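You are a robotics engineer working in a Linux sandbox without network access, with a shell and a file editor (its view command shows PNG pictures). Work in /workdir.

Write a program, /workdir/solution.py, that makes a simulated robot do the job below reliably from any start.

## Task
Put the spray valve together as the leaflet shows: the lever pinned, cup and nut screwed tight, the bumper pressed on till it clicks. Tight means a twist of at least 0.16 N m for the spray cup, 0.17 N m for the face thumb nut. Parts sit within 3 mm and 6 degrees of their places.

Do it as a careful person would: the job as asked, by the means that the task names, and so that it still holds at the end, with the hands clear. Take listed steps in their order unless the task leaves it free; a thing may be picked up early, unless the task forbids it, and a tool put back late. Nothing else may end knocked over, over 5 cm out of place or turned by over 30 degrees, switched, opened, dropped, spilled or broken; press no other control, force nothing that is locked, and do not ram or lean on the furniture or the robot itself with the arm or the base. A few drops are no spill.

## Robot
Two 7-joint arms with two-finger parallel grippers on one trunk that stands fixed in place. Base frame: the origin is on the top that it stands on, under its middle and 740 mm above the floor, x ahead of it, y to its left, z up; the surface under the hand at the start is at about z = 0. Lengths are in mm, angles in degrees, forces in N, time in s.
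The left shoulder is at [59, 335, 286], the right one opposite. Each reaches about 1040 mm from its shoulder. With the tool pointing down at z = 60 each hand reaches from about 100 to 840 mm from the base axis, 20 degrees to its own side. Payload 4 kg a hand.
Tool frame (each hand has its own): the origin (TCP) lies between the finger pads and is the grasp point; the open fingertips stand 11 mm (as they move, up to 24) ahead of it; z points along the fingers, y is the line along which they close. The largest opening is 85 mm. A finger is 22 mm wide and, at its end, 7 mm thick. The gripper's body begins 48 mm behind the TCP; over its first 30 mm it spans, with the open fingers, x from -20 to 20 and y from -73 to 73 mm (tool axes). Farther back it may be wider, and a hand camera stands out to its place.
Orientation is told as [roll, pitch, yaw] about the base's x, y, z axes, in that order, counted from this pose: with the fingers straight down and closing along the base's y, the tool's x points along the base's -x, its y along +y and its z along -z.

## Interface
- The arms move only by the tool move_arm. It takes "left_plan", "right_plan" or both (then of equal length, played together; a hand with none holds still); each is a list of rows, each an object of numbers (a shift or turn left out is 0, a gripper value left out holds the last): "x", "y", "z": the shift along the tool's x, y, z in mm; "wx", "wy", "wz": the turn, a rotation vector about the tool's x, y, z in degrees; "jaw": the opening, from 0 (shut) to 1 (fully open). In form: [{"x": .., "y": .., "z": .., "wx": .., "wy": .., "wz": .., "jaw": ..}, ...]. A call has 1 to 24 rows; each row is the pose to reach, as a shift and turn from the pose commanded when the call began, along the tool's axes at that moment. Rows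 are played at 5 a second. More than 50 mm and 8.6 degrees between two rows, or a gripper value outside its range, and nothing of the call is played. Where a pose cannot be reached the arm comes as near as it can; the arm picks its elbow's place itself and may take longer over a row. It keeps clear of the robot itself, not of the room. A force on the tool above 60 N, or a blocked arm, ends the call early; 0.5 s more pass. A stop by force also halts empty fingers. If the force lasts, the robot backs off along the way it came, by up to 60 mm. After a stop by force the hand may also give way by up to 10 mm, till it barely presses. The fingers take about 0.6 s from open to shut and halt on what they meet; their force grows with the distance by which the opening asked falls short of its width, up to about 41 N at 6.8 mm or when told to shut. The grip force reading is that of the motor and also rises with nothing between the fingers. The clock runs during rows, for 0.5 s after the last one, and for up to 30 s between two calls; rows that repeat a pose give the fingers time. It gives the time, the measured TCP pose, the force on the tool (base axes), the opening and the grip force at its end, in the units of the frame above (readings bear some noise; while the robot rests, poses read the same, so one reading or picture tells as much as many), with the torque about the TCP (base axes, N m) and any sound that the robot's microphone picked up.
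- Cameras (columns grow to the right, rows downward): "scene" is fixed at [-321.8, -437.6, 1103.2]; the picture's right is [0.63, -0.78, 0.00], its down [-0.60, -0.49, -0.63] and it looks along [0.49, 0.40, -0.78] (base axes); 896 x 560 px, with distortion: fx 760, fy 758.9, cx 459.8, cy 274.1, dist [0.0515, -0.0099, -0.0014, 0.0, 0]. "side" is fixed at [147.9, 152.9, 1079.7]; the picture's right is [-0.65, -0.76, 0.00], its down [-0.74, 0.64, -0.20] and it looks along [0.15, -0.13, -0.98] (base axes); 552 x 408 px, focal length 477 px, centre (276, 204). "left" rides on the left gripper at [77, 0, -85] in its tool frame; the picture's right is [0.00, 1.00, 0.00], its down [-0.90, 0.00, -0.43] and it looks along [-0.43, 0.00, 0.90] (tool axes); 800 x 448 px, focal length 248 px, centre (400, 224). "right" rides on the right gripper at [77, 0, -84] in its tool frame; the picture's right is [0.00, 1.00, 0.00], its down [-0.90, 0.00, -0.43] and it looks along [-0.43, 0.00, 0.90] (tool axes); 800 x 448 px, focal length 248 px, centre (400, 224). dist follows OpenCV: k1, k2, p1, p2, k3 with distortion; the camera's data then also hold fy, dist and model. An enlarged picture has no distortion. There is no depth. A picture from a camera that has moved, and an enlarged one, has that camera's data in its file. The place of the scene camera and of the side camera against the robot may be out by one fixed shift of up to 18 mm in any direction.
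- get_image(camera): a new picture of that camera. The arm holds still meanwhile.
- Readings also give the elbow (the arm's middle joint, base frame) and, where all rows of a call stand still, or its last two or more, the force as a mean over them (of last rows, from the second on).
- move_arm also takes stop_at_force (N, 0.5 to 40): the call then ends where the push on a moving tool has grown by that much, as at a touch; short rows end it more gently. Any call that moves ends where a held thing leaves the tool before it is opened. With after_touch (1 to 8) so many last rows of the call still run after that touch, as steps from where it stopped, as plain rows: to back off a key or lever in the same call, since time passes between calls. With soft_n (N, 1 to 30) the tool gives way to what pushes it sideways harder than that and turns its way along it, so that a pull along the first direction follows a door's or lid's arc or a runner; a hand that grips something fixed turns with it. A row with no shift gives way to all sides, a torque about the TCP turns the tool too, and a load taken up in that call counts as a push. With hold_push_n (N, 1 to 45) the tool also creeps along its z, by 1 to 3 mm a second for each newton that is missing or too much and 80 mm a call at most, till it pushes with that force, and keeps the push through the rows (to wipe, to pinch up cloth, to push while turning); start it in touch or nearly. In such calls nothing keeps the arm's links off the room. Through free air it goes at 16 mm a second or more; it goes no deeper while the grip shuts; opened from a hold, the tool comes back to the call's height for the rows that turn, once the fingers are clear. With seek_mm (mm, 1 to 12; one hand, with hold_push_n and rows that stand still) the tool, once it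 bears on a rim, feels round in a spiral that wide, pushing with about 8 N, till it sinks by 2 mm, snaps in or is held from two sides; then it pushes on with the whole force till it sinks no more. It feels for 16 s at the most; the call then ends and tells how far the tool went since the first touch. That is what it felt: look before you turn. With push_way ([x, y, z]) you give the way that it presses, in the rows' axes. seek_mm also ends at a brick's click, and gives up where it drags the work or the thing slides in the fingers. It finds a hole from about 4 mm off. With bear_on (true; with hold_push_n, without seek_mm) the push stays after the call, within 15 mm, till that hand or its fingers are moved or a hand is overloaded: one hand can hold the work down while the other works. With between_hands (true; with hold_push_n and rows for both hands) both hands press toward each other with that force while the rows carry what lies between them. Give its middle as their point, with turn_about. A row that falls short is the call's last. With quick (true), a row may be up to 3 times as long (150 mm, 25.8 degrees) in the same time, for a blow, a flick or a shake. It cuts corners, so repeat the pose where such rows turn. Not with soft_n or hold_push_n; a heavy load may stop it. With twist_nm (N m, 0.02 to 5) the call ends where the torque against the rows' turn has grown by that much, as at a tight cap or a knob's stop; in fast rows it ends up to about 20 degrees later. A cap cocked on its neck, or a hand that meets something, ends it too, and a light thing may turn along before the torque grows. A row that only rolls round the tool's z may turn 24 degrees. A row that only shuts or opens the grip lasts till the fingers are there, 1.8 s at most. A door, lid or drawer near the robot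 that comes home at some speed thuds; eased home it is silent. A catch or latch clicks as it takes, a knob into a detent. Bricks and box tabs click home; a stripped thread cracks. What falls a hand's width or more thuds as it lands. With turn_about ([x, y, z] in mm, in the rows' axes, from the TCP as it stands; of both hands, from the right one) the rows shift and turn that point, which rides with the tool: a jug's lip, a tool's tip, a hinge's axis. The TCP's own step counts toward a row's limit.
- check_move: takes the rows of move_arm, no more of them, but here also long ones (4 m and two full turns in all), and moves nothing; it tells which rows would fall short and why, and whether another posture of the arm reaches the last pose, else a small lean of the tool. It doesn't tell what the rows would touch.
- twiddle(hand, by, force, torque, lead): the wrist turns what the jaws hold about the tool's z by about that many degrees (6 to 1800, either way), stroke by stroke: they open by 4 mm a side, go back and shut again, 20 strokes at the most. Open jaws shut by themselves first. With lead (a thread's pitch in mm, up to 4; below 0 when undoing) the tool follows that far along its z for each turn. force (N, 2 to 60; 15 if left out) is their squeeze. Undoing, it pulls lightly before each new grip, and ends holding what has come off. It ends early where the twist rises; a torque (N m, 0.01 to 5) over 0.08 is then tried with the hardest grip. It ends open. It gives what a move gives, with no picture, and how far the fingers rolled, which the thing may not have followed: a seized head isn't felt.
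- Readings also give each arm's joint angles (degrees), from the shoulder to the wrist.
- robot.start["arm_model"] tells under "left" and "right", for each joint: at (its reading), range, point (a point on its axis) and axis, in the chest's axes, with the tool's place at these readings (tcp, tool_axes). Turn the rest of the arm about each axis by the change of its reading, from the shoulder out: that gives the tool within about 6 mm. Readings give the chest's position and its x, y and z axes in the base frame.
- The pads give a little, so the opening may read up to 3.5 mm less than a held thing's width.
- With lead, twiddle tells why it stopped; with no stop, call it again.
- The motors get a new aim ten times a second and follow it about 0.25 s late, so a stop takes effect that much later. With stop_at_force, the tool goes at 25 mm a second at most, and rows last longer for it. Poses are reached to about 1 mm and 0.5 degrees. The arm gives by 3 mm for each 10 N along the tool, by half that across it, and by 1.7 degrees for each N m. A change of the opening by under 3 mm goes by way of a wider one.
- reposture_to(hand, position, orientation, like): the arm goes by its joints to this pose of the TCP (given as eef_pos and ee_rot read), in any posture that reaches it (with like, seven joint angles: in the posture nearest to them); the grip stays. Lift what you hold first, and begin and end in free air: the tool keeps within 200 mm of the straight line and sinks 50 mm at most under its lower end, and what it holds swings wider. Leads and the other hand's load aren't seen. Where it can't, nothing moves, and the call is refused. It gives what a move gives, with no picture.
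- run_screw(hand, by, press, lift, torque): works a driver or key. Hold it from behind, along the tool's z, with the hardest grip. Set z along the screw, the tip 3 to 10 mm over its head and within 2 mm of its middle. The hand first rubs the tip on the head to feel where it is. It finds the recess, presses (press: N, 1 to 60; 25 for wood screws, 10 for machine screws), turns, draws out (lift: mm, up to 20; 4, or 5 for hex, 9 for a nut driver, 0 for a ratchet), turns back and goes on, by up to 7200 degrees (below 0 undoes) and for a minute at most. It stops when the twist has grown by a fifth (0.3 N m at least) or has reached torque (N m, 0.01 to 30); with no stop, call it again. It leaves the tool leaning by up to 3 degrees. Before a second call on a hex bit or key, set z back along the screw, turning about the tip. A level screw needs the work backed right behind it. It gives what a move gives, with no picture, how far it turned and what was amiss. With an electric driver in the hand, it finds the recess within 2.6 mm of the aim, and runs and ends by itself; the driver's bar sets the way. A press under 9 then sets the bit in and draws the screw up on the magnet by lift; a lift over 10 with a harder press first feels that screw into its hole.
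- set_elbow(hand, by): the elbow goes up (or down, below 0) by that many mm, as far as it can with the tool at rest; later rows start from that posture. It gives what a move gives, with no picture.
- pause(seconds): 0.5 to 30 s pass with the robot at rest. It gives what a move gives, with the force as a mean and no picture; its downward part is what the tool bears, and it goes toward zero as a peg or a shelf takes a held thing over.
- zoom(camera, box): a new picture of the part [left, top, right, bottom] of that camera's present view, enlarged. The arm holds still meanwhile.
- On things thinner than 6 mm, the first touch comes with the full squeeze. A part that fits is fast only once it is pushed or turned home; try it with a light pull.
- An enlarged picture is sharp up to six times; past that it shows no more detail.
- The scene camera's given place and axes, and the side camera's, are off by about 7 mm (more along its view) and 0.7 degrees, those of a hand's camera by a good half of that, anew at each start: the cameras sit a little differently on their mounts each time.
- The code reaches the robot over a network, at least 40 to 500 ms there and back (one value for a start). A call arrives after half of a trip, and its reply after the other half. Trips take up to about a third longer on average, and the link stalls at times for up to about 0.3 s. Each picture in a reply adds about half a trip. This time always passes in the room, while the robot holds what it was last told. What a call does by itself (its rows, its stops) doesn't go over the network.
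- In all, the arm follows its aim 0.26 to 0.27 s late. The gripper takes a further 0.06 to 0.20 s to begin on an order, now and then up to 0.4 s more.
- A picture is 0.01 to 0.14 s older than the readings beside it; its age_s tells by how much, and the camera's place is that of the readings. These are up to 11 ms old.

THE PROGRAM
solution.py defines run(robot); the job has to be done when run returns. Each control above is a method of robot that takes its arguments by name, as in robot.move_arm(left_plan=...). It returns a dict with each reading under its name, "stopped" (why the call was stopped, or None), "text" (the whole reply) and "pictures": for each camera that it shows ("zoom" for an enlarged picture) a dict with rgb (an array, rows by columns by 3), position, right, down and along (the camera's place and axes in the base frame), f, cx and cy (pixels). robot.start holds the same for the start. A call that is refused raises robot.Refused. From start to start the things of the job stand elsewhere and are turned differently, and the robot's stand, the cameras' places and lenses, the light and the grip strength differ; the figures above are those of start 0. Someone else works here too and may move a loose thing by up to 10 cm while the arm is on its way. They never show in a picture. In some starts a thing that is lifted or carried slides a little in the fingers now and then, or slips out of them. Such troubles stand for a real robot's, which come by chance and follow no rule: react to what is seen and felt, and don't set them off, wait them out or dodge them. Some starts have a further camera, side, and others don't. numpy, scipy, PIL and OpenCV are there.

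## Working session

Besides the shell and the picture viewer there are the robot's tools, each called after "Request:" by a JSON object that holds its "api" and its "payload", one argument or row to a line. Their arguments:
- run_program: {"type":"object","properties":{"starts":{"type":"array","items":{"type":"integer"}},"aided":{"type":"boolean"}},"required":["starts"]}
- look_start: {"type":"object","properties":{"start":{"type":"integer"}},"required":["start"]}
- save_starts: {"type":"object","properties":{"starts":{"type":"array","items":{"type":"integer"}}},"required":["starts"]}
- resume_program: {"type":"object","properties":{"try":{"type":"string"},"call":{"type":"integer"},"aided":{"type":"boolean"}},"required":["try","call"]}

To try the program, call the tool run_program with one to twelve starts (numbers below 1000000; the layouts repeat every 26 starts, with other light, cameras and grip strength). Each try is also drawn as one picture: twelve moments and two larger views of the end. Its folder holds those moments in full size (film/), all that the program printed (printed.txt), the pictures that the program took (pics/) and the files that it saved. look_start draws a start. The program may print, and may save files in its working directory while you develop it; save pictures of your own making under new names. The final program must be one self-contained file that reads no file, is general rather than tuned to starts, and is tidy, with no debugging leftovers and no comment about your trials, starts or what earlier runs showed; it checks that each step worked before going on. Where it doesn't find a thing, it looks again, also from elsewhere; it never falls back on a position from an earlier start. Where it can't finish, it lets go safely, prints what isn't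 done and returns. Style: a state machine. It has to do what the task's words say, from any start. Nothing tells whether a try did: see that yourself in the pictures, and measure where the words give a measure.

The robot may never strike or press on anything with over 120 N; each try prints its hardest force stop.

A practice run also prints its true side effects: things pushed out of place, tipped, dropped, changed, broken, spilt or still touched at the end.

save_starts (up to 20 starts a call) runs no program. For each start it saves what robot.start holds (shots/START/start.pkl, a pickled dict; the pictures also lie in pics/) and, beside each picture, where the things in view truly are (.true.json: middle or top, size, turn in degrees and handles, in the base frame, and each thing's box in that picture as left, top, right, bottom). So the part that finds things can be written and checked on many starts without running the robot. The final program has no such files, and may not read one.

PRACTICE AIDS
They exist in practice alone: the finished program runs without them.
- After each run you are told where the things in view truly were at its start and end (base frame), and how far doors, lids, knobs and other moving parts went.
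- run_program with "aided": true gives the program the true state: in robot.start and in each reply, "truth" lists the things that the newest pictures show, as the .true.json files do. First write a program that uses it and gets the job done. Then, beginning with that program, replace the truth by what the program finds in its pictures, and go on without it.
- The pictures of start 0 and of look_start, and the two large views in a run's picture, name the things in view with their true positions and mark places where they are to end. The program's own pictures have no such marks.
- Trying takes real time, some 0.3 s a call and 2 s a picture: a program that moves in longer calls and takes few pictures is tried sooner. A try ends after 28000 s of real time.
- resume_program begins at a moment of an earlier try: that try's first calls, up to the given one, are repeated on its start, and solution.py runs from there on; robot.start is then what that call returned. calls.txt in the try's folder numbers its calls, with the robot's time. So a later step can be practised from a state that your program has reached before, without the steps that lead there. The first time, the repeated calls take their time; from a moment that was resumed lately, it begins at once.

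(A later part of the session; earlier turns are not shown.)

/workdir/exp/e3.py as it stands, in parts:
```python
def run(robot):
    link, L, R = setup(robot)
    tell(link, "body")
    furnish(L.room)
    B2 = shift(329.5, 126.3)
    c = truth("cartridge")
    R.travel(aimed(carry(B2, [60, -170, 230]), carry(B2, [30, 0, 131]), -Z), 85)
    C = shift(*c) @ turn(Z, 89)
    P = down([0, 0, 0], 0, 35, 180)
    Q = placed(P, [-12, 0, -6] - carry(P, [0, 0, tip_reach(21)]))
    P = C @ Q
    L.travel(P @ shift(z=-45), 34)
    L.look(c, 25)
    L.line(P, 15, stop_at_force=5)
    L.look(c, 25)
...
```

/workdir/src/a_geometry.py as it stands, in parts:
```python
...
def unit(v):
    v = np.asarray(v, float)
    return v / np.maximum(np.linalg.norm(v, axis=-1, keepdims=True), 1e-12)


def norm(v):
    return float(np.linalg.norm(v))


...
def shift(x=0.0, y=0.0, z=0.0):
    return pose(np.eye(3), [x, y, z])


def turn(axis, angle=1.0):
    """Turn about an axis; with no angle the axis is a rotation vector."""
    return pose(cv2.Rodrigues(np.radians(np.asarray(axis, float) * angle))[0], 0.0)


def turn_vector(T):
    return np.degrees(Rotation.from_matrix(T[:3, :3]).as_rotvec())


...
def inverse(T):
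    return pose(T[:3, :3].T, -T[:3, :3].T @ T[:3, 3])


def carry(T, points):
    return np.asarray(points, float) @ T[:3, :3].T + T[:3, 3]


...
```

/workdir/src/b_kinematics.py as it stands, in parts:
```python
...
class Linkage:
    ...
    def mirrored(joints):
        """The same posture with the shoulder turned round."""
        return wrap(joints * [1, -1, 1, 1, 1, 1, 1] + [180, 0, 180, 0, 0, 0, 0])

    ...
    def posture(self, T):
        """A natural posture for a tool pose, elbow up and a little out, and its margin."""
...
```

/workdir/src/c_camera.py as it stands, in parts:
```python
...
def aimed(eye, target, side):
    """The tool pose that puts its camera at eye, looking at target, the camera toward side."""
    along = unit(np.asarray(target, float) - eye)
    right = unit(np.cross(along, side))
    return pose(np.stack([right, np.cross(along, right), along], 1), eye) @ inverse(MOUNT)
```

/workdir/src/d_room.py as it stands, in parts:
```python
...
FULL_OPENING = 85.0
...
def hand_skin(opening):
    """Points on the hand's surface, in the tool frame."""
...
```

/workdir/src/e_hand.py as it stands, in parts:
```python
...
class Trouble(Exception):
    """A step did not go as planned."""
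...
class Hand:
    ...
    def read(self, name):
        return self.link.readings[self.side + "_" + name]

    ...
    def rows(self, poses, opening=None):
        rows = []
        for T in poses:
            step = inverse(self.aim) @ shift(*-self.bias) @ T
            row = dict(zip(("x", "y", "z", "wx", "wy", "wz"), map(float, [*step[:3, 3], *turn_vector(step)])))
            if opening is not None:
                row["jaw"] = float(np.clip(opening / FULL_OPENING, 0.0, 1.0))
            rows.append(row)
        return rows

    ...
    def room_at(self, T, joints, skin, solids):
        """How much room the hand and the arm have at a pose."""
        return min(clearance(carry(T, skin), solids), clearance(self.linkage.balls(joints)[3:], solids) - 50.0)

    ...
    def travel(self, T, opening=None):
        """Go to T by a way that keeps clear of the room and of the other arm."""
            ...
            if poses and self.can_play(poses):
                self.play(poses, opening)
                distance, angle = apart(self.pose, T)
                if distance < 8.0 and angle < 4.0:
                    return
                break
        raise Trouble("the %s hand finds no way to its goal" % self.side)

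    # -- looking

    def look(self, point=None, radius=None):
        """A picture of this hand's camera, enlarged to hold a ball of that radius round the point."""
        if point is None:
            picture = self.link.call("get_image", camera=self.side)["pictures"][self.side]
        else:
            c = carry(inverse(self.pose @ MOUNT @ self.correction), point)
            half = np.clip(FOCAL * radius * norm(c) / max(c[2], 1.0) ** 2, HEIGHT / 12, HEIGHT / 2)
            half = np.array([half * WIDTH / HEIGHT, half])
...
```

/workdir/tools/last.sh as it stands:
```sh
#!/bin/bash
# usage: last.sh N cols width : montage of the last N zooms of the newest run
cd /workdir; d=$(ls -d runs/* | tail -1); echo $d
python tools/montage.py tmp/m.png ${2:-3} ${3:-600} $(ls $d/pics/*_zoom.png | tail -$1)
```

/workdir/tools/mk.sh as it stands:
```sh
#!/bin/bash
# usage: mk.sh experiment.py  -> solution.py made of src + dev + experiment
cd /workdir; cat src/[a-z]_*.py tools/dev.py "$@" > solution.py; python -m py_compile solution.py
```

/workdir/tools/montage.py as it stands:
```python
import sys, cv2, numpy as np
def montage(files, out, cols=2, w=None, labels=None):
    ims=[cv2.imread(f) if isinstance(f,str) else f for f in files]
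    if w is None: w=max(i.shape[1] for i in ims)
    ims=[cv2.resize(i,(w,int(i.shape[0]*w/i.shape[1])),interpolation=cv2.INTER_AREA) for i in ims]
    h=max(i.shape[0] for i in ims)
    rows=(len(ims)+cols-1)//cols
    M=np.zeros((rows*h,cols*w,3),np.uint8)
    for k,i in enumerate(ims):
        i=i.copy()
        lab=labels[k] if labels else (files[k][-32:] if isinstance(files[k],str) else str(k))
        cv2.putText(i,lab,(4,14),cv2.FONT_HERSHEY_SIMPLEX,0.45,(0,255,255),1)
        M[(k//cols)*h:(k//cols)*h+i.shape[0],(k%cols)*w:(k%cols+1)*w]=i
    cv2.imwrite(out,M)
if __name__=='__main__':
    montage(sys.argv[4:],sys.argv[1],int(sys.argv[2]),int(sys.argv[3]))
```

View /workdir/tmp/m.png

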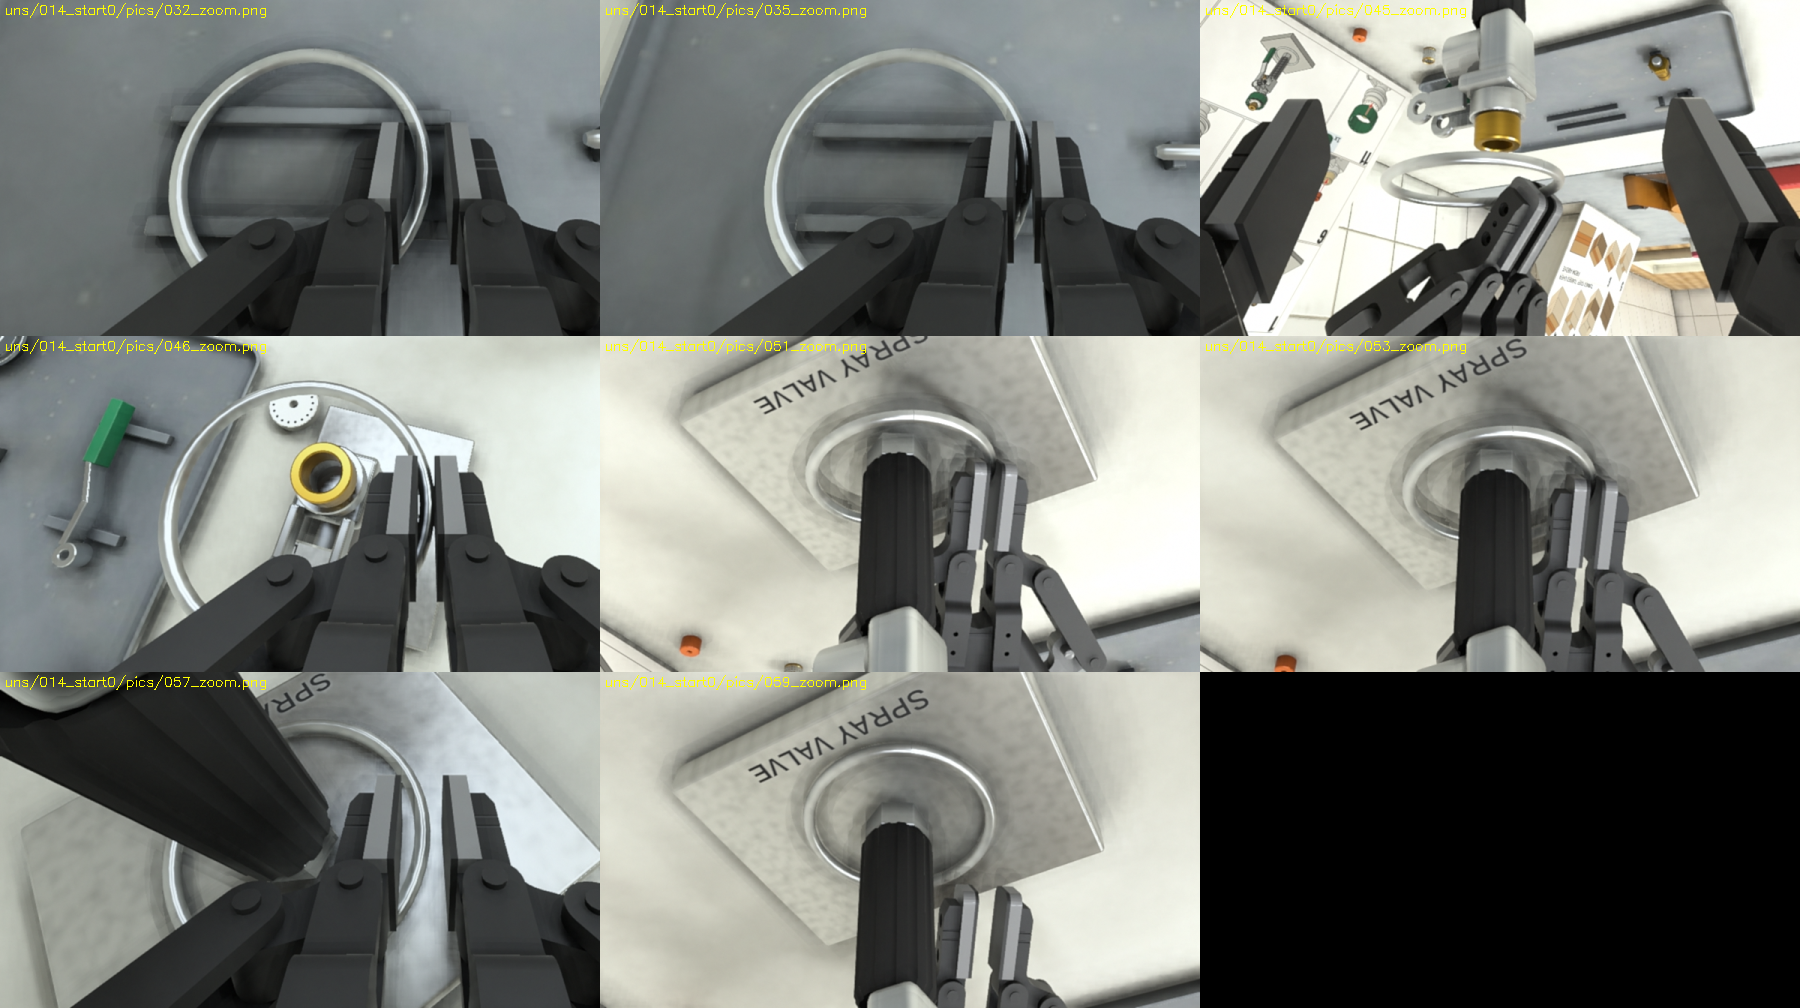

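```bash
cd /workdir
python - <<'E'
s=open('/workdir/src/e_hand.py').read()
s=s.replace('''        rows = []
        for T in poses:
            step = inverse(self.aim) @ shift(*-self.bias) @ T
            row = dict(zip(("x", "y", "z", "wx", "wy", "wz"), map(float, [*step[:3, 3], *turn_vector(step)])))
''','''        rows, last = [], np.zeros(3)
        for T in poses:
            step = inverse(self.aim) @ shift(*-self.bias) @ T
            vector = turn_vector(step)
            last = min((vector + 360.0 * k * unit(vector) for k in (-1, 0, 1)), key=lambda v: norm(v - last))
            row = dict(zip(("x", "y", "z", "wx", "wy", "wz"), map(float, [*step[:3, 3], *last])))
''')
s=s.replace('''    # -- looking
''','''    def cost(self, T, opening, without=(), room=12.0):
        """How much effort it takes to bring the hand to T; None if it cannot stand there."""
        joints, margin = self.linkage.posture(T)
        if margin < 4.0:
            return None
        solids = self.room.solids(without) + self.other.solids()
        if self.room_at(T, joints, np.vstack([hand_skin(opening), self.load]), solids) < room:
            return None
        here = min(self.joints, self.linkage.mirrored(self.joints), key=lambda q: norm(q - joints))
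        return norm((joints - here) * [1.5, 1.5, 1, 1, 0.7, 0.7, 1]) + 8.0 * max(0.0, 18.0 - margin)

    # -- looking

    def watch(self, eyes, target):
        """Bring the camera to the handiest of these places, looking at the target."""
        choices = []
        for eye in eyes:
            along = unit(np.asarray(target) - eye)
            first = unit(np.cross(along, X if abs(along[0]) < 0.9 else Y))
            for roll in range(0, 360, 30):
                T = aimed(np.asarray(eye, float), target, carry(turn(along, roll), first))
                cost = self.cost(T, FULL_OPENING, room=15.0)
                if cost is not None:
                    choices.append((cost, len(choices), T))
        for _, _, T in sorted(choices)[:3]:
            try:
                return self.travel(T, FULL_OPENING)
            except Trouble:
                continue
        raise Trouble("the %s camera finds no place to look from" % self.side)
''')
open('/workdir/src/e_hand.py','w').write(s)
E
sed -i 's/R.travel(aimed(carry(B2, \[60, -170, 230\]), carry(B2, \[30, 0, 131\]), -Z), 85)/R.watch([carry(B2, [30, -170, 200])], carry(B2, [30, 0, 131]))/' exp/e3.py; tools/mk.sh exp/e3.py
```

```text
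(no output)
```

Request:
{"api": "resume_program", "payload": {
  "try": "014_start0",
  "call": 50,
  "aided": true
}}

```text
start 0: the program ran to its end; ended at 130 s after 46 calls; force stops 0; side effects: none; picture: runs/016_start0/film.png
truly, at the start (base frame, mm): spray valve body middle [421.0, 144.0, 90.0], turned 163.0 degrees; hold-open ring middle [414.0, 519.0, 15.0], turned -91.0 degrees; valve cartridge middle [291.0, 403.0, 19.0], turned -1.0 degrees; squeeze lever middle [358.0, -79.0, 20.0], turned -90.0 degrees; pivot pin middle [299.0, 510.0, 18.0], turned -91.0 degrees; mesh strainer middle [502.0, 287.0, 7.0], turned 71.0 degrees; flow restrictor middle [541.0, 225.0, 5.0], turned 80.0 degrees; face gasket middle [380.0, -190.0, 15.0], turned -90.0 degrees; spray face middle [261.0, 35.0, 6.0], turned -53.0 degrees; spray cup middle [274.0, -230.0, 27.0], turned -7.0 degrees; face thumb nut middle [490.0, -33.0, 12.0], turned -107.0 degrees; rubber bumper middle [510.0, 381.0, 15.0], turned -46.0 degrees; spray valve leaflet middle [672.0, 149.0, 133.0], turned -90.0 degrees; grey parts tray middle [390.0, -135.0, 7.0], turned -90.0 degrees; grey parts tray middle [383.0, 459.0, 9.0], turned -91.0 degrees
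truly, at the end (base frame, mm): spray valve body middle [330.0, 126.0, 90.0], turned 0.0 degrees; hold-open ring middle [329.0, 126.0, 22.0], turned -124.0 degrees; valve cartridge middle [353.0, 127.0, 130.0], turned 91.0 degrees; squeeze lever middle [358.0, -79.0, 20.0], turned -90.0 degrees; pivot pin middle [299.0, 510.0, 18.0], turned -91.0 degrees; mesh strainer middle [502.0, 287.0, 7.0], turned 71.0 degrees; flow restrictor middle [541.0, 225.0, 5.0], turned 80.0 degrees; face gasket middle [380.0, -190.0, 15.0], turned -90.0 degrees; spray face middle [261.0, 35.0, 6.0], turned -53.0 degrees; spray cup middle [274.0, -230.0, 27.0], turned -7.0 degrees; face thumb nut middle [490.0, -33.0, 12.0], turned -107.0 degrees; rubber bumper middle [510.0, 381.0, 15.0], turned -46.0 degrees; spray valve leaflet middle [672.0, 149.0, 133.0], turned -90.0 degrees; grey parts tray middle [390.0, -135.0, 7.0], turned -90.0 degrees; grey parts tray middle [383.0, 459.0, 9.0], turned -91.0 degrees
cartridge [375.0, 126.0, 130.0] in body [ 45.   0. 130.] yaw 92.0 tilt 90 [119.0, 141.0]
#27 mv l4 {'stop_at_force': 8} p=[394.7, 124.7, 144.9] r=[-0.3, 35.2, -0.6] F=[0.7, -1.2, -0.8] M=[-0.03, -0.01, 0.07] w=21.0 g=40 q=[1, 52, -39, 79, 10, 86, 140] t=118 (2.1s)
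#28 zoom right
#29 mv l3 {'stop_at_force': 8} p=[390.4, 125.1, 144.9] r=[-0.4, 35.2, -0.5] F=[0.1, -2.9, -0.2] M=[-0.04, 0.02, 0.14] w=21.0 g=40 q=[0, 51, -39, 80, 10, 86, 140] t=119 (1.7s)
#30 mv l3 {'stop_at_force': 8} p=[386.5, 125.1, 145.3] r=[-0.4, 35.0, -0.4] F=[2.7, -3.6, 0.1] M=[-0.1, -0.07, 0.15] w=21.0 g=41 q=[0, 51, -40, 81, 9, 85, 140] t=120 (1.9s)
#31 zoom right
#32 get_image scene
TRUTH cartridge [358.0, 126.0, 131.0] in body [ 28.   0. 131.] yaw 89.0 tilt 90 [120.0, 142.0]
TRUTH body [330.0, 126.0, 90.0] in body [ 0.  0. 90.] yaw 0.0 tilt 0 [0.0, 180.0]
#33 mv l2  p=[386.4, 125.2, 145.3] r=[-0.4, 35.0, -0.3] F=[0.6, -1.1, 0.3] M=[0.01, 0.0, 0.0] w=30.2 g=0 q=[0, 51, -40, 82, 9, 85, 140] t=122 (1.9s)
#34 mv l3  p=[414.3, 124.2, 145.5] r=[-0.5, 35.1, -0.8] F=[0.6, 0.5, 0.0] M=[0.0, -0.01, 0.03] w=30.2 g=0 q=[1, 53, -39, 75, 11, 89, 141] t=123 (1.0s)
#35 zoom right
#36 get_image scene
TRUTH cartridge [358.0, 127.0, 130.0] in body [ 28.   1. 130.] yaw -180.0 tilt 95 [118.0, 142.0]
TRUTH body [330.0, 126.0, 90.0] in body [ 0.  0. 90.] yaw 0.0 tilt 0 [0.0, 180.0]
#37 mv l1  p=[414.2, 124.3, 145.7] r=[-0.4, 35.1, -0.8] F=[0.0, -0.4, 0.2] M=[-0.01, 0.04, 0.0] w=0.0 g=29 q=[1, 53, -39, 75, 11, 89, 141] t=125 (1.1s)
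#38 mv l2  p=[403.4, 123.4, 145.0] r=[-0.2, 35.2, -0.4] F=[0.7, 0.0, 0.8] M=[0.03, -0.03, 0.01] w=0.0 g=30 q=[1, 52, -39, 77, 10, 88, 140] t=126 (1.0s)
#39 mv l8 {'stop_at_force': 8} p=[393.6, 124.1, 144.3] r=[-0.1, 35.2, -0.1] F=[1.6, 0.6, -0.1] M=[-0.03, -0.02, -0.02] w=0.0 g=31 q=[1, 52, -39, 80, 10, 86, 140] t=128 (3.6s) STOP: stopped in row 8 (left hand): the force on the tool changed by as much as was asked
#40 zoom right
#41 get_image scene
TRUTH cartridge [353.0, 127.0, 130.0] in body [ 23.   1. 130.] yaw 91.0 tilt 90 [120.0, 141.0]
TRUTH body [330.0, 126.0, 90.0] in body [ 0.  0. 90.] yaw 0.0 tilt 0 [0.0, 180.0]
#42 mv l3  p=[418.0, 123.1, 144.6] r=[-0.1, 35.2, -0.1] F=[-0.1, 0.8, 0.2] M=[0.02, -0.02, 0.01] w=0.0 g=29 q=[1, 54, -39, 74, 11, 90, 141] t=129 (1.7s)
#43 zoom right
#44 get_image scene
TRUTH cartridge [353.0, 127.0, 130.0] in body [ 23.   1. 130.] yaw 91.0 tilt 90 [120.0, 141.0]
TRUTH body [330.0, 126.0, 90.0] in body [ 0.  0. 90.] yaw 0.0 tilt 0 [0.0, 180.0]
```

```bash
cd /workdir; tools/last.sh 9; head -32 $(ls -d runs/* | tail -1)/printed.txt | cut -c1-250
```

```text
runs/016_start0
#1 get_image scene
TRUTH body [330.0, 126.0, 90.0] in body [ 0.  0. 90.] yaw 0.0 tilt 0 [0.0, 180.0]
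#3 mv r24  p=[225.9, 66.9, 204.8] r=[25.3, 25.1, -37.3] F=[0.6, -0.3, -0.5] M=[-0.03, -0.01, -0.04] w=85.4 g=0 q=[11, 16, -46, 127, -37, 16, 116] t=78 (4.9s)
#4 mv r24  p=[325.7, 79.9, 195.3] r=[-43.1, -22.8, 144.4] F=[-0.9, 0.2, -0.3] M=[0.03, 0.01, -0.01] w=85.4 g=0 q=[8, 25, -41, 132, -144, 15, 56] t=83 (5.1s)
#5 mv r4  p=[342.0, 68.2, 184.8] r=[-33.8, -34.3, 122.9] F=[0.2, -0.4, 0.1] M=[0.0, 0.05, -0.02] w=85.4 g=0 q=[8, 26, -40, 132, -155, 15, 45] t=84 (1.8s)
#7 mv l24  p=[323.9, 351.3, 117.8] r=[0.6, 1.5, 5.6] F=[1.1, 0.0, -0.5] M=[0.05, 0.02, 0.0] w=34.0 g=0 q=[-36, 19, -39, 132, 21, 36, 155] t=90 (4.5s)
#8 mv l24  p=[274.3, 354.5, 74.6] r=[2.4, 30.6, -73.2] F=[0.2, 0.2, -0.1] M=[0.0, 0.0, -0.01] w=34.0 g=0 q=[-2, 38, -40, 136, 54, 56, 168] t=96 (4.7s)
#9 mv l6  p=[290.3, 349.4, 69.8] r=[-0.3, 35.1, -91.4] F=[-0.3, 0.6, 0.7] M=[-0.02, -0.03, -0.01] w=34.0 g=0 q=[5, 42, -40, 137, 61, 61, 171] t=98 (2.0s)
#10 zoom left
#11 mv l3 {'stop_at_force': 5} p=[289.3, 375.3, 32.8] r=[-0.4, 35.0, -91.3] F=[0.1, 0.3, -0.4] M=[0.0, 0.02, 0.02] w=34.0 g=0 q=[4, 48, -34, 140, 73, 57, 162] t=100 (2.2s)
#12 zoom left
#13 mv l1  p=[289.3, 375.4, 33.1] r=[-0.3, 35.0, -91.3] F=[0.3, 0.2, 0.1] M=[0.02, 0.01, 0.01] w=21.0 g=41 q=[4, 48, -34, 140, 73, 57, 162] t=101 (1.5s)
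#14 mv l3  p=[289.9, 374.5, 63.7] r=[-0.3, 35.0, -91.3] F=[-0.1, -0.2, -1.1] M=[-0.01, 0.01, 0.01] w=21.0 g=40 q=[2, 42, -38, 139, 66, 58, 170] t=102 (2.0s)
#15 zoom left
#17 mv l24  p=[295.4, 372.0, 100.9] r=[3.7, 7.5, -5.2] F=[0.1, 0.3, -0.6] M=[-0.02, -0.01, 0.01] w=21.0 g=40 q=[-33, 22, -37, 133, 28, 39, 159] t=108 (6.2s)
#18 mv l16  p=[422.7, 123.4, 145.8] r=[-0.3, 35.3, -0.7] F=[0.3, -0.5, -1.0] M=[-0.03, 0.0, -0.02] w=21.0 g=41 q=[2, 54, -38, 73, 11, 91, 142] t=112 (4.3s)
#19 mv l2  p=[403.4, 123.4, 146.0] r=[-0.2, 35.1, -0.6] F=[-0.1, 0.2, -0.9] M=[-0.03, 0.01, -0.01] w=21.0 g=41 q=[1, 52, -39, 77, 10, 88, 141] t=113 (1.2s)
#20 mv l1  p=[403.4, 123.3, 144.6] r=[-0.2, 35.2, -0.7] F=[0.4, 0.8, 0.2] M=[-0.05, 0.01, 0.01] w=21.0 g=41 q=[1, 52, -39, 77, 10, 88, 141] t=114 (0.8s)
#21 mv l1  p=[403.2, 124.7, 145.6] r=[-0.2, 35.2, -0.6] F=[0.1, -0.5, -0.5] M=[-0.01, -0.05, -0.02] w=21.0 g=41 q=[1, 52, -39, 77, 10, 88, 141] t=115 (1.0s)
#22 mv l1  p=[403.1, 124.6, 145.5] r=[-0.2, 35.2, -0.7] F=[0.2, -0.1, -0.3] M=[0.02, -0.03, 0.01] w=21.0 g=40 q=[1, 52, -39, 77, 10, 88, 141] t=116 (1.4s)
#23 mv l1  p=[403.1, 125.0, 144.4] r=[-0.2, 35.2, -0.6] F=[0.2, 0.0, -1.1] M=[0.01, -0.05, 0.01] w=21.0 g=41 q=[1, 52, -39, 77, 10, 88, 141] t=116 (1.0s)
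#24 zoom right
#25 zoom left
#26 get_image scene
TRUTH cartridge [375.0, 126.0, 130.0] in body [ 45.   0. 130.] yaw 92.0 tilt 90 [119.0, 141.0]
#27 mv l4 {'stop_at_force': 8} p=[394.7, 124.7, 144.9] r=[-0.3, 35.2, -0.6] F=[0.7, -1.2, -0.8] M=[-0.03, -0.01, 0.07] w=21.0 g=40 q=[1, 52, -39, 79, 10, 86, 140] t=118 (2.1s)
#28 zoom right
#29 mv l3 {'stop_at_force': 8} p=[390.4, 125.1, 144.9] r=[-0.4, 35.2, -0.5] F=[0.1, -2.9, -0.2] M=[-0.04, 0.02, 0.14] w=21.0 g=40 q=[0, 51, -39, 80, 10, 86, 140] t=119 (1.7s)
#30 mv l3 {'stop_at_force': 8} p=[386.5, 125.1, 145.3] r=[-0.4, 35.0, -0.4] F=[2.7, -3.6, 0.1] M=[-0.1, -0.07, 0.15] w=21.0 g=41 q=[0, 51, -40, 81, 9, 85, 140] t=120 (1.9s)
#31 zoom right
#32 get_image scene
TRUTH cartridge [358.0, 126.0, 131.0] in body [ 28.   0. 131.] yaw 89.0 tilt 90 [120.0, 142.0]
```

```bash
cd /workdir; ls; wc -l src/* tools/* exp/*; cat src/a_geometry.py src/b_kinematics.py src/c_camera.py
```

```text
__pycache__
exp
pics
runs
shots
solution.py
src
start0
tmp
tools
  109 src/a_geometry.py
   89 src/b_kinematics.py
   66 src/c_camera.py
  111 src/d_room.py
  249 src/e_hand.py
   14 tools/L.py
   16 tools/ba.py
  121 tools/dev.py
   37 tools/geo.py
    4 tools/last.sh
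   58 tools/lib0.py
    3 tools/mk.sh
   16 tools/montage.py
   50 exp/e1.py
   45 exp/e2.py
   47 exp/e3.py
 1035 total
import numpy as np
import cv2
from scipy import ndimage, optimize, sparse
from scipy.spatial.transform import Rotation


# ---------------------------------------------------------------- geometry
# A pose is a 4 x 4 matrix. Lengths are in mm, angles in degrees.

X, Y, Z = np.eye(3)
DOWN = np.diag([-1.0, 1.0, -1.0, 1.0])


def unit(v):
    v = np.asarray(v, float)
    return v / np.maximum(np.linalg.norm(v, axis=-1, keepdims=True), 1e-12)


def norm(v):
    return float(np.linalg.norm(v))


def wrap(angle):
    return (angle + 180.0) % 360.0 - 180.0


def heading(angle):
    return np.array([np.cos(np.radians(angle)), np.sin(np.radians(angle)), 0.0])


def bearing(v):
    return float(np.degrees(np.arctan2(v[1], v[0])))


def angle_between(a, b):
    return float(np.degrees(np.arccos(np.clip(unit(a) @ unit(b), -1.0, 1.0))))


def pose(rotation, position):
    T = np.eye(4)
    T[:3, :3], T[:3, 3] = rotation, position
    return T


def shift(x=0.0, y=0.0, z=0.0):
    return pose(np.eye(3), [x, y, z])


def turn(axis, angle=1.0):
    """Turn about an axis; with no angle the axis is a rotation vector."""
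    return pose(cv2.Rodrigues(np.radians(np.asarray(axis, float) * angle))[0], 0.0)


def turn_vector(T):
    return np.degrees(Rotation.from_matrix(T[:3, :3]).as_rotvec())


def swing(a, b):
    """The least turn that takes direction a to direction b."""
    axis = np.cross(a, b)
    if norm(axis) < 1e-9:
        axis = np.cross(a, X if abs(a[0]) < 0.9 else Y)
    return turn(unit(axis), angle_between(a, b))


def inverse(T):
    return pose(T[:3, :3].T, -T[:3, :3].T @ T[:3, 3])


def carry(T, points):
    return np.asarray(points, float) @ T[:3, :3].T + T[:3, 3]


def placed(T, position):
    return pose(T[:3, :3], position)


def raised(T, height):
    return shift(z=height) @ T


def apart(A, B):
    """Distance and angle between two poses."""
    return norm(A[:3, 3] - B[:3, 3]), norm(turn_vector(inverse(A) @ B))


def from_reading(position, angles):
    return pose(Rotation.from_euler("xyz", angles, degrees=True).as_matrix(), position) @ DOWN


def to_reading(T):
    angles = Rotation.from_matrix((T @ DOWN)[:3, :3]).as_euler("xyz", degrees=True)
    return [float(v) for v in T[:3, 3]], [float(v) for v in angles]


def split_turn(A, B):
    """The turn from A to B as a lean of the z axis (rotation vector) and a roll round it."""
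    D = inverse(A) @ B
    lean = swing(Z, D[:3, 2])
    return turn_vector(lean), bearing((inverse(lean) @ D)[:3, 0])


def blend(A, B, step=45.0, turn_step=8.0, roll_near=0.0):
    """Poses from A (left out) to B; of the rolls that lead there, the one nearest roll_near."""
    lean, roll = split_turn(A, B)
    roll += 360.0 * np.round((roll_near - roll) / 360.0)
    count = np.ceil(max(norm(B[:3, 3] - A[:3, 3]) / step, (norm(lean) + abs(roll)) / turn_step, 1.0))
    return [placed(A @ turn(lean, s) @ turn(Z, roll * s), A[:3, 3] + s * (B[:3, 3] - A[:3, 3]))
            for s in np.arange(1, count + 1) / count]


# -------------------------------------------------------------- kinematics

class Linkage:
    """One arm as a ball joint, an elbow and a ball joint: near enough to plan with."""

    def __init__(self, model, chest, side):
        points = np.array(model["point"], float) + chest
        self.shoulder = np.array([points[0, 0], points[0, 1], points[1, 2]])
        self.upper = norm(points[3] - points[1])
        self.fore = norm(points[5] - points[3])
        self.hand = norm(np.array(model["tcp"]) + chest - points[5])
        self.limits = np.array(model["range"], float)
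        self.out = 1.0 if side == "left" else -1.0
        self.signs = np.array([-self.out, 1, self.out, 1, self.out, 1, self.out])

    def forward(self, joints):
        """The tool's pose, the elbow and the wrist."""
        q = np.asarray(joints, float) * self.signs
        A = shift(*self.shoulder) @ turn(Z, q[0]) @ turn(Y, q[1]) @ turn(Z, q[2]) @ shift(z=self.upper)
        B = A @ turn(Y, q[3]) @ shift(z=self.fore)
        T = B @ turn(Z, q[4]) @ turn(Y, q[5]) @ turn(Z, q[6] + 180.0) @ shift(z=self.hand)
        return T, A[:3, 3], B[:3, 3]

    def solve(self, T, swivel):
        """Joints for a tool pose with the elbow swung outward by swivel; None out of reach."""
        reach = T[:3, 3] - self.hand * T[:3, 2] - self.shoulder
        length = norm(reach)
        if not abs(self.upper - self.fore) + 1.0 < length < self.upper + self.fore - 1.0:
            return None
        along = reach / length
        up = turn(along, -self.out * swivel)[:3, :3] @ unit(Z - along * along[2])
        foot = (self.upper ** 2 - self.fore ** 2 + length ** 2) / (2 * length)
        elbow = foot * along + np.sqrt(self.upper ** 2 - foot ** 2) * up
        upper, fore = unit(elbow), unit(reach - elbow)
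        hinge = unit(np.cross(upper, fore))
        A = np.stack([np.cross(hinge, upper), hinge, upper], 1)
        B = np.stack([np.cross(hinge, fore), hinge, fore], 1)
        W = B.T @ T[:3, :3] @ np.diag([-1.0, -1.0, 1.0])
        joints = wrap(np.array([*self.euler(A), angle_between(upper, fore), *self.euler(W)]) * self.signs)
        return self.mirrored(joints) if upper[:2] @ reach[:2] < 0 else joints

    @staticmethod
    def mirrored(joints):
        """The same posture with the shoulder turned round."""
        return wrap(joints * [1, -1, 1, 1, 1, 1, 1] + [180, 0, 180, 0, 0, 0, 0])

    @staticmethod
    def euler(R):
        return np.degrees([np.arctan2(R[1, 2], R[0, 2]), np.arccos(np.clip(R[2, 2], -1, 1)),
                           np.arctan2(R[2, 1], -R[2, 0])])

    def margin(self, joints):
        """Degrees to the nearest end of a joint's range."""
        return float(np.min([joints - self.limits[:, 0], self.limits[:, 1] - joints]))

    def posture(self, T):
        """A natural posture for a tool pose, elbow up and a little out, and its margin."""
        best, best_score = (None, -180.0), -np.inf
        for swivel in (15, 0, 30, 45, -15):
            joints = self.solve(T, swivel)
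            if joints is None:
                break
            margin = self.margin(joints) - 0.2 * abs(swivel - 15)
            if margin > best_score:
                best, best_score = (joints, margin), margin
            if margin >= 12.0:
                break
        return best

    def sweep(self, A, start, B, goal):
        """The tool's poses and the joints from A to B while the joints go straight from start to goal."""
        if norm(self.mirrored(goal) - start) < norm(goal - start):
            goal = self.mirrored(goal)
        shares = np.linspace(0, 1, 7)
        rough = [self.forward(start + s * (goal - start))[0] for s in shares]
        misses = A[:3, 3] - rough[0][:3, 3], B[:3, 3] - rough[-1][:3, 3]
        steps = np.array([apart(P, Q) for P, Q in zip(rough, rough[1:])])
        rows = np.concatenate([[0], np.cumsum(np.maximum((steps / [42.0, 7.4]).max(1), 1e-3))])
        shares = np.interp(np.linspace(0, rows[-1], int(rows[-1]) + 2), rows, shares)[1:]
        joints = [start + s * (goal - start) for s in shares]
        poses = [shift(*(1 - s) * misses[0] + s * misses[1]) @ self.forward(q)[0] for s, q in zip(shares, joints)]
        return poses[:-1] + [B], joints

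    def balls(self, joints):
        """Points along the upper arm and the forearm."""
        _, elbow, wrist = self.forward(joints)
        return np.vstack([np.linspace(self.shoulder, elbow, 8)[2:], np.linspace(elbow, wrist, 7)])


# ----------------------------------------------------------------- cameras

MOUNT = shift(76.8, 0.0, -84.6) @ turn(Y, -25.5) @ turn(Z, 90.0)
FOCAL, WIDTH, HEIGHT = 248.1, 800, 448


class View:
    """A picture with the pose of its camera (x right, y down, z along)."""

    def __init__(self, picture, correction=np.eye(4)):
        axes = np.array([picture["right"], picture["down"], picture["along"]], float).T
        u, _, vt = np.linalg.svd(axes)
        self.given = pose(u @ vt, picture["position"])
        self.pose = self.given @ correction
        self.rgb = np.ascontiguousarray(picture["rgb"], dtype=np.uint8)
        self.focal = np.array([picture["f"], picture.get("fy", picture["f"])], float)
        self.centre = np.array([picture["cx"], picture["cy"]], float) - 0.5
        self.distortion = np.array(picture.get("dist") or np.zeros(5), float)
        self.size = np.array(self.rgb.shape[1::-1])
        self.tool, self.opening = None, None

    @property
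    def eye(self):
        return self.pose[:3, 3]

    def project(self, points):
        c = (np.asarray(points, float) - self.eye) @ self.pose[:3, :3]
        xy = c[..., :2] / np.maximum(c[..., 2:], 1e-3)
        if self.distortion.any():
            k1, k2, p1, p2, k3 = self.distortion
            x, y = np.moveaxis(np.clip(xy, -1.5, 1.5), -1, 0)
            r = x * x + y * y
            gain = 1 + r * (k1 + r * (k2 + r * k3))
            xy = np.stack([x * gain + 2 * p1 * x * y + p2 * (r + 2 * x * x),
                           y * gain + p1 * (r + 2 * y * y) + 2 * p2 * x * y], -1)
        return xy * self.focal + self.centre

    def rays(self, pixels):
        xy = (np.asarray(pixels, float) - self.centre) / self.focal
        return unit(np.concatenate([xy, np.ones_like(xy[..., :1])], -1) @ self.pose[:3, :3].T)

    def on_level(self, pixels, height):
        rays = self.rays(pixels)
        return self.eye + rays * ((height - self.eye[2]) / np.minimum(rays[..., 2:], -1e-3))

    def contains(self, pixels, border=2.0):
        return np.all((pixels >= border) & (pixels <= self.size - 1 - border), -1)


def sample(image, pixels):
    """The image's values at pixels (an array of any shape by 2)."""
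    flat = np.clip(pixels, -1e4, 1e4).reshape(-1, 2).astype(np.float32)
    count = len(flat)
    grid = np.zeros((-(-max(count, 1) // 1024) * 1024, 2), np.float32)
    grid[:count] = flat
    values = cv2.remap(image, grid.reshape(-1, 1024, 2), None, cv2.INTER_LINEAR, borderMode=cv2.BORDER_REPLICATE)
    return values.reshape(len(grid), -1)[:count].reshape(pixels.shape[:-1] + image.shape[2:])


def aimed(eye, target, side):
    """The tool pose that puts its camera at eye, looking at target, the camera toward side."""
    along = unit(np.asarray(target, float) - eye)
    right = unit(np.cross(along, side))
    return pose(np.stack([right, np.cross(along, right), along], 1), eye) @ inverse(MOUNT)
```

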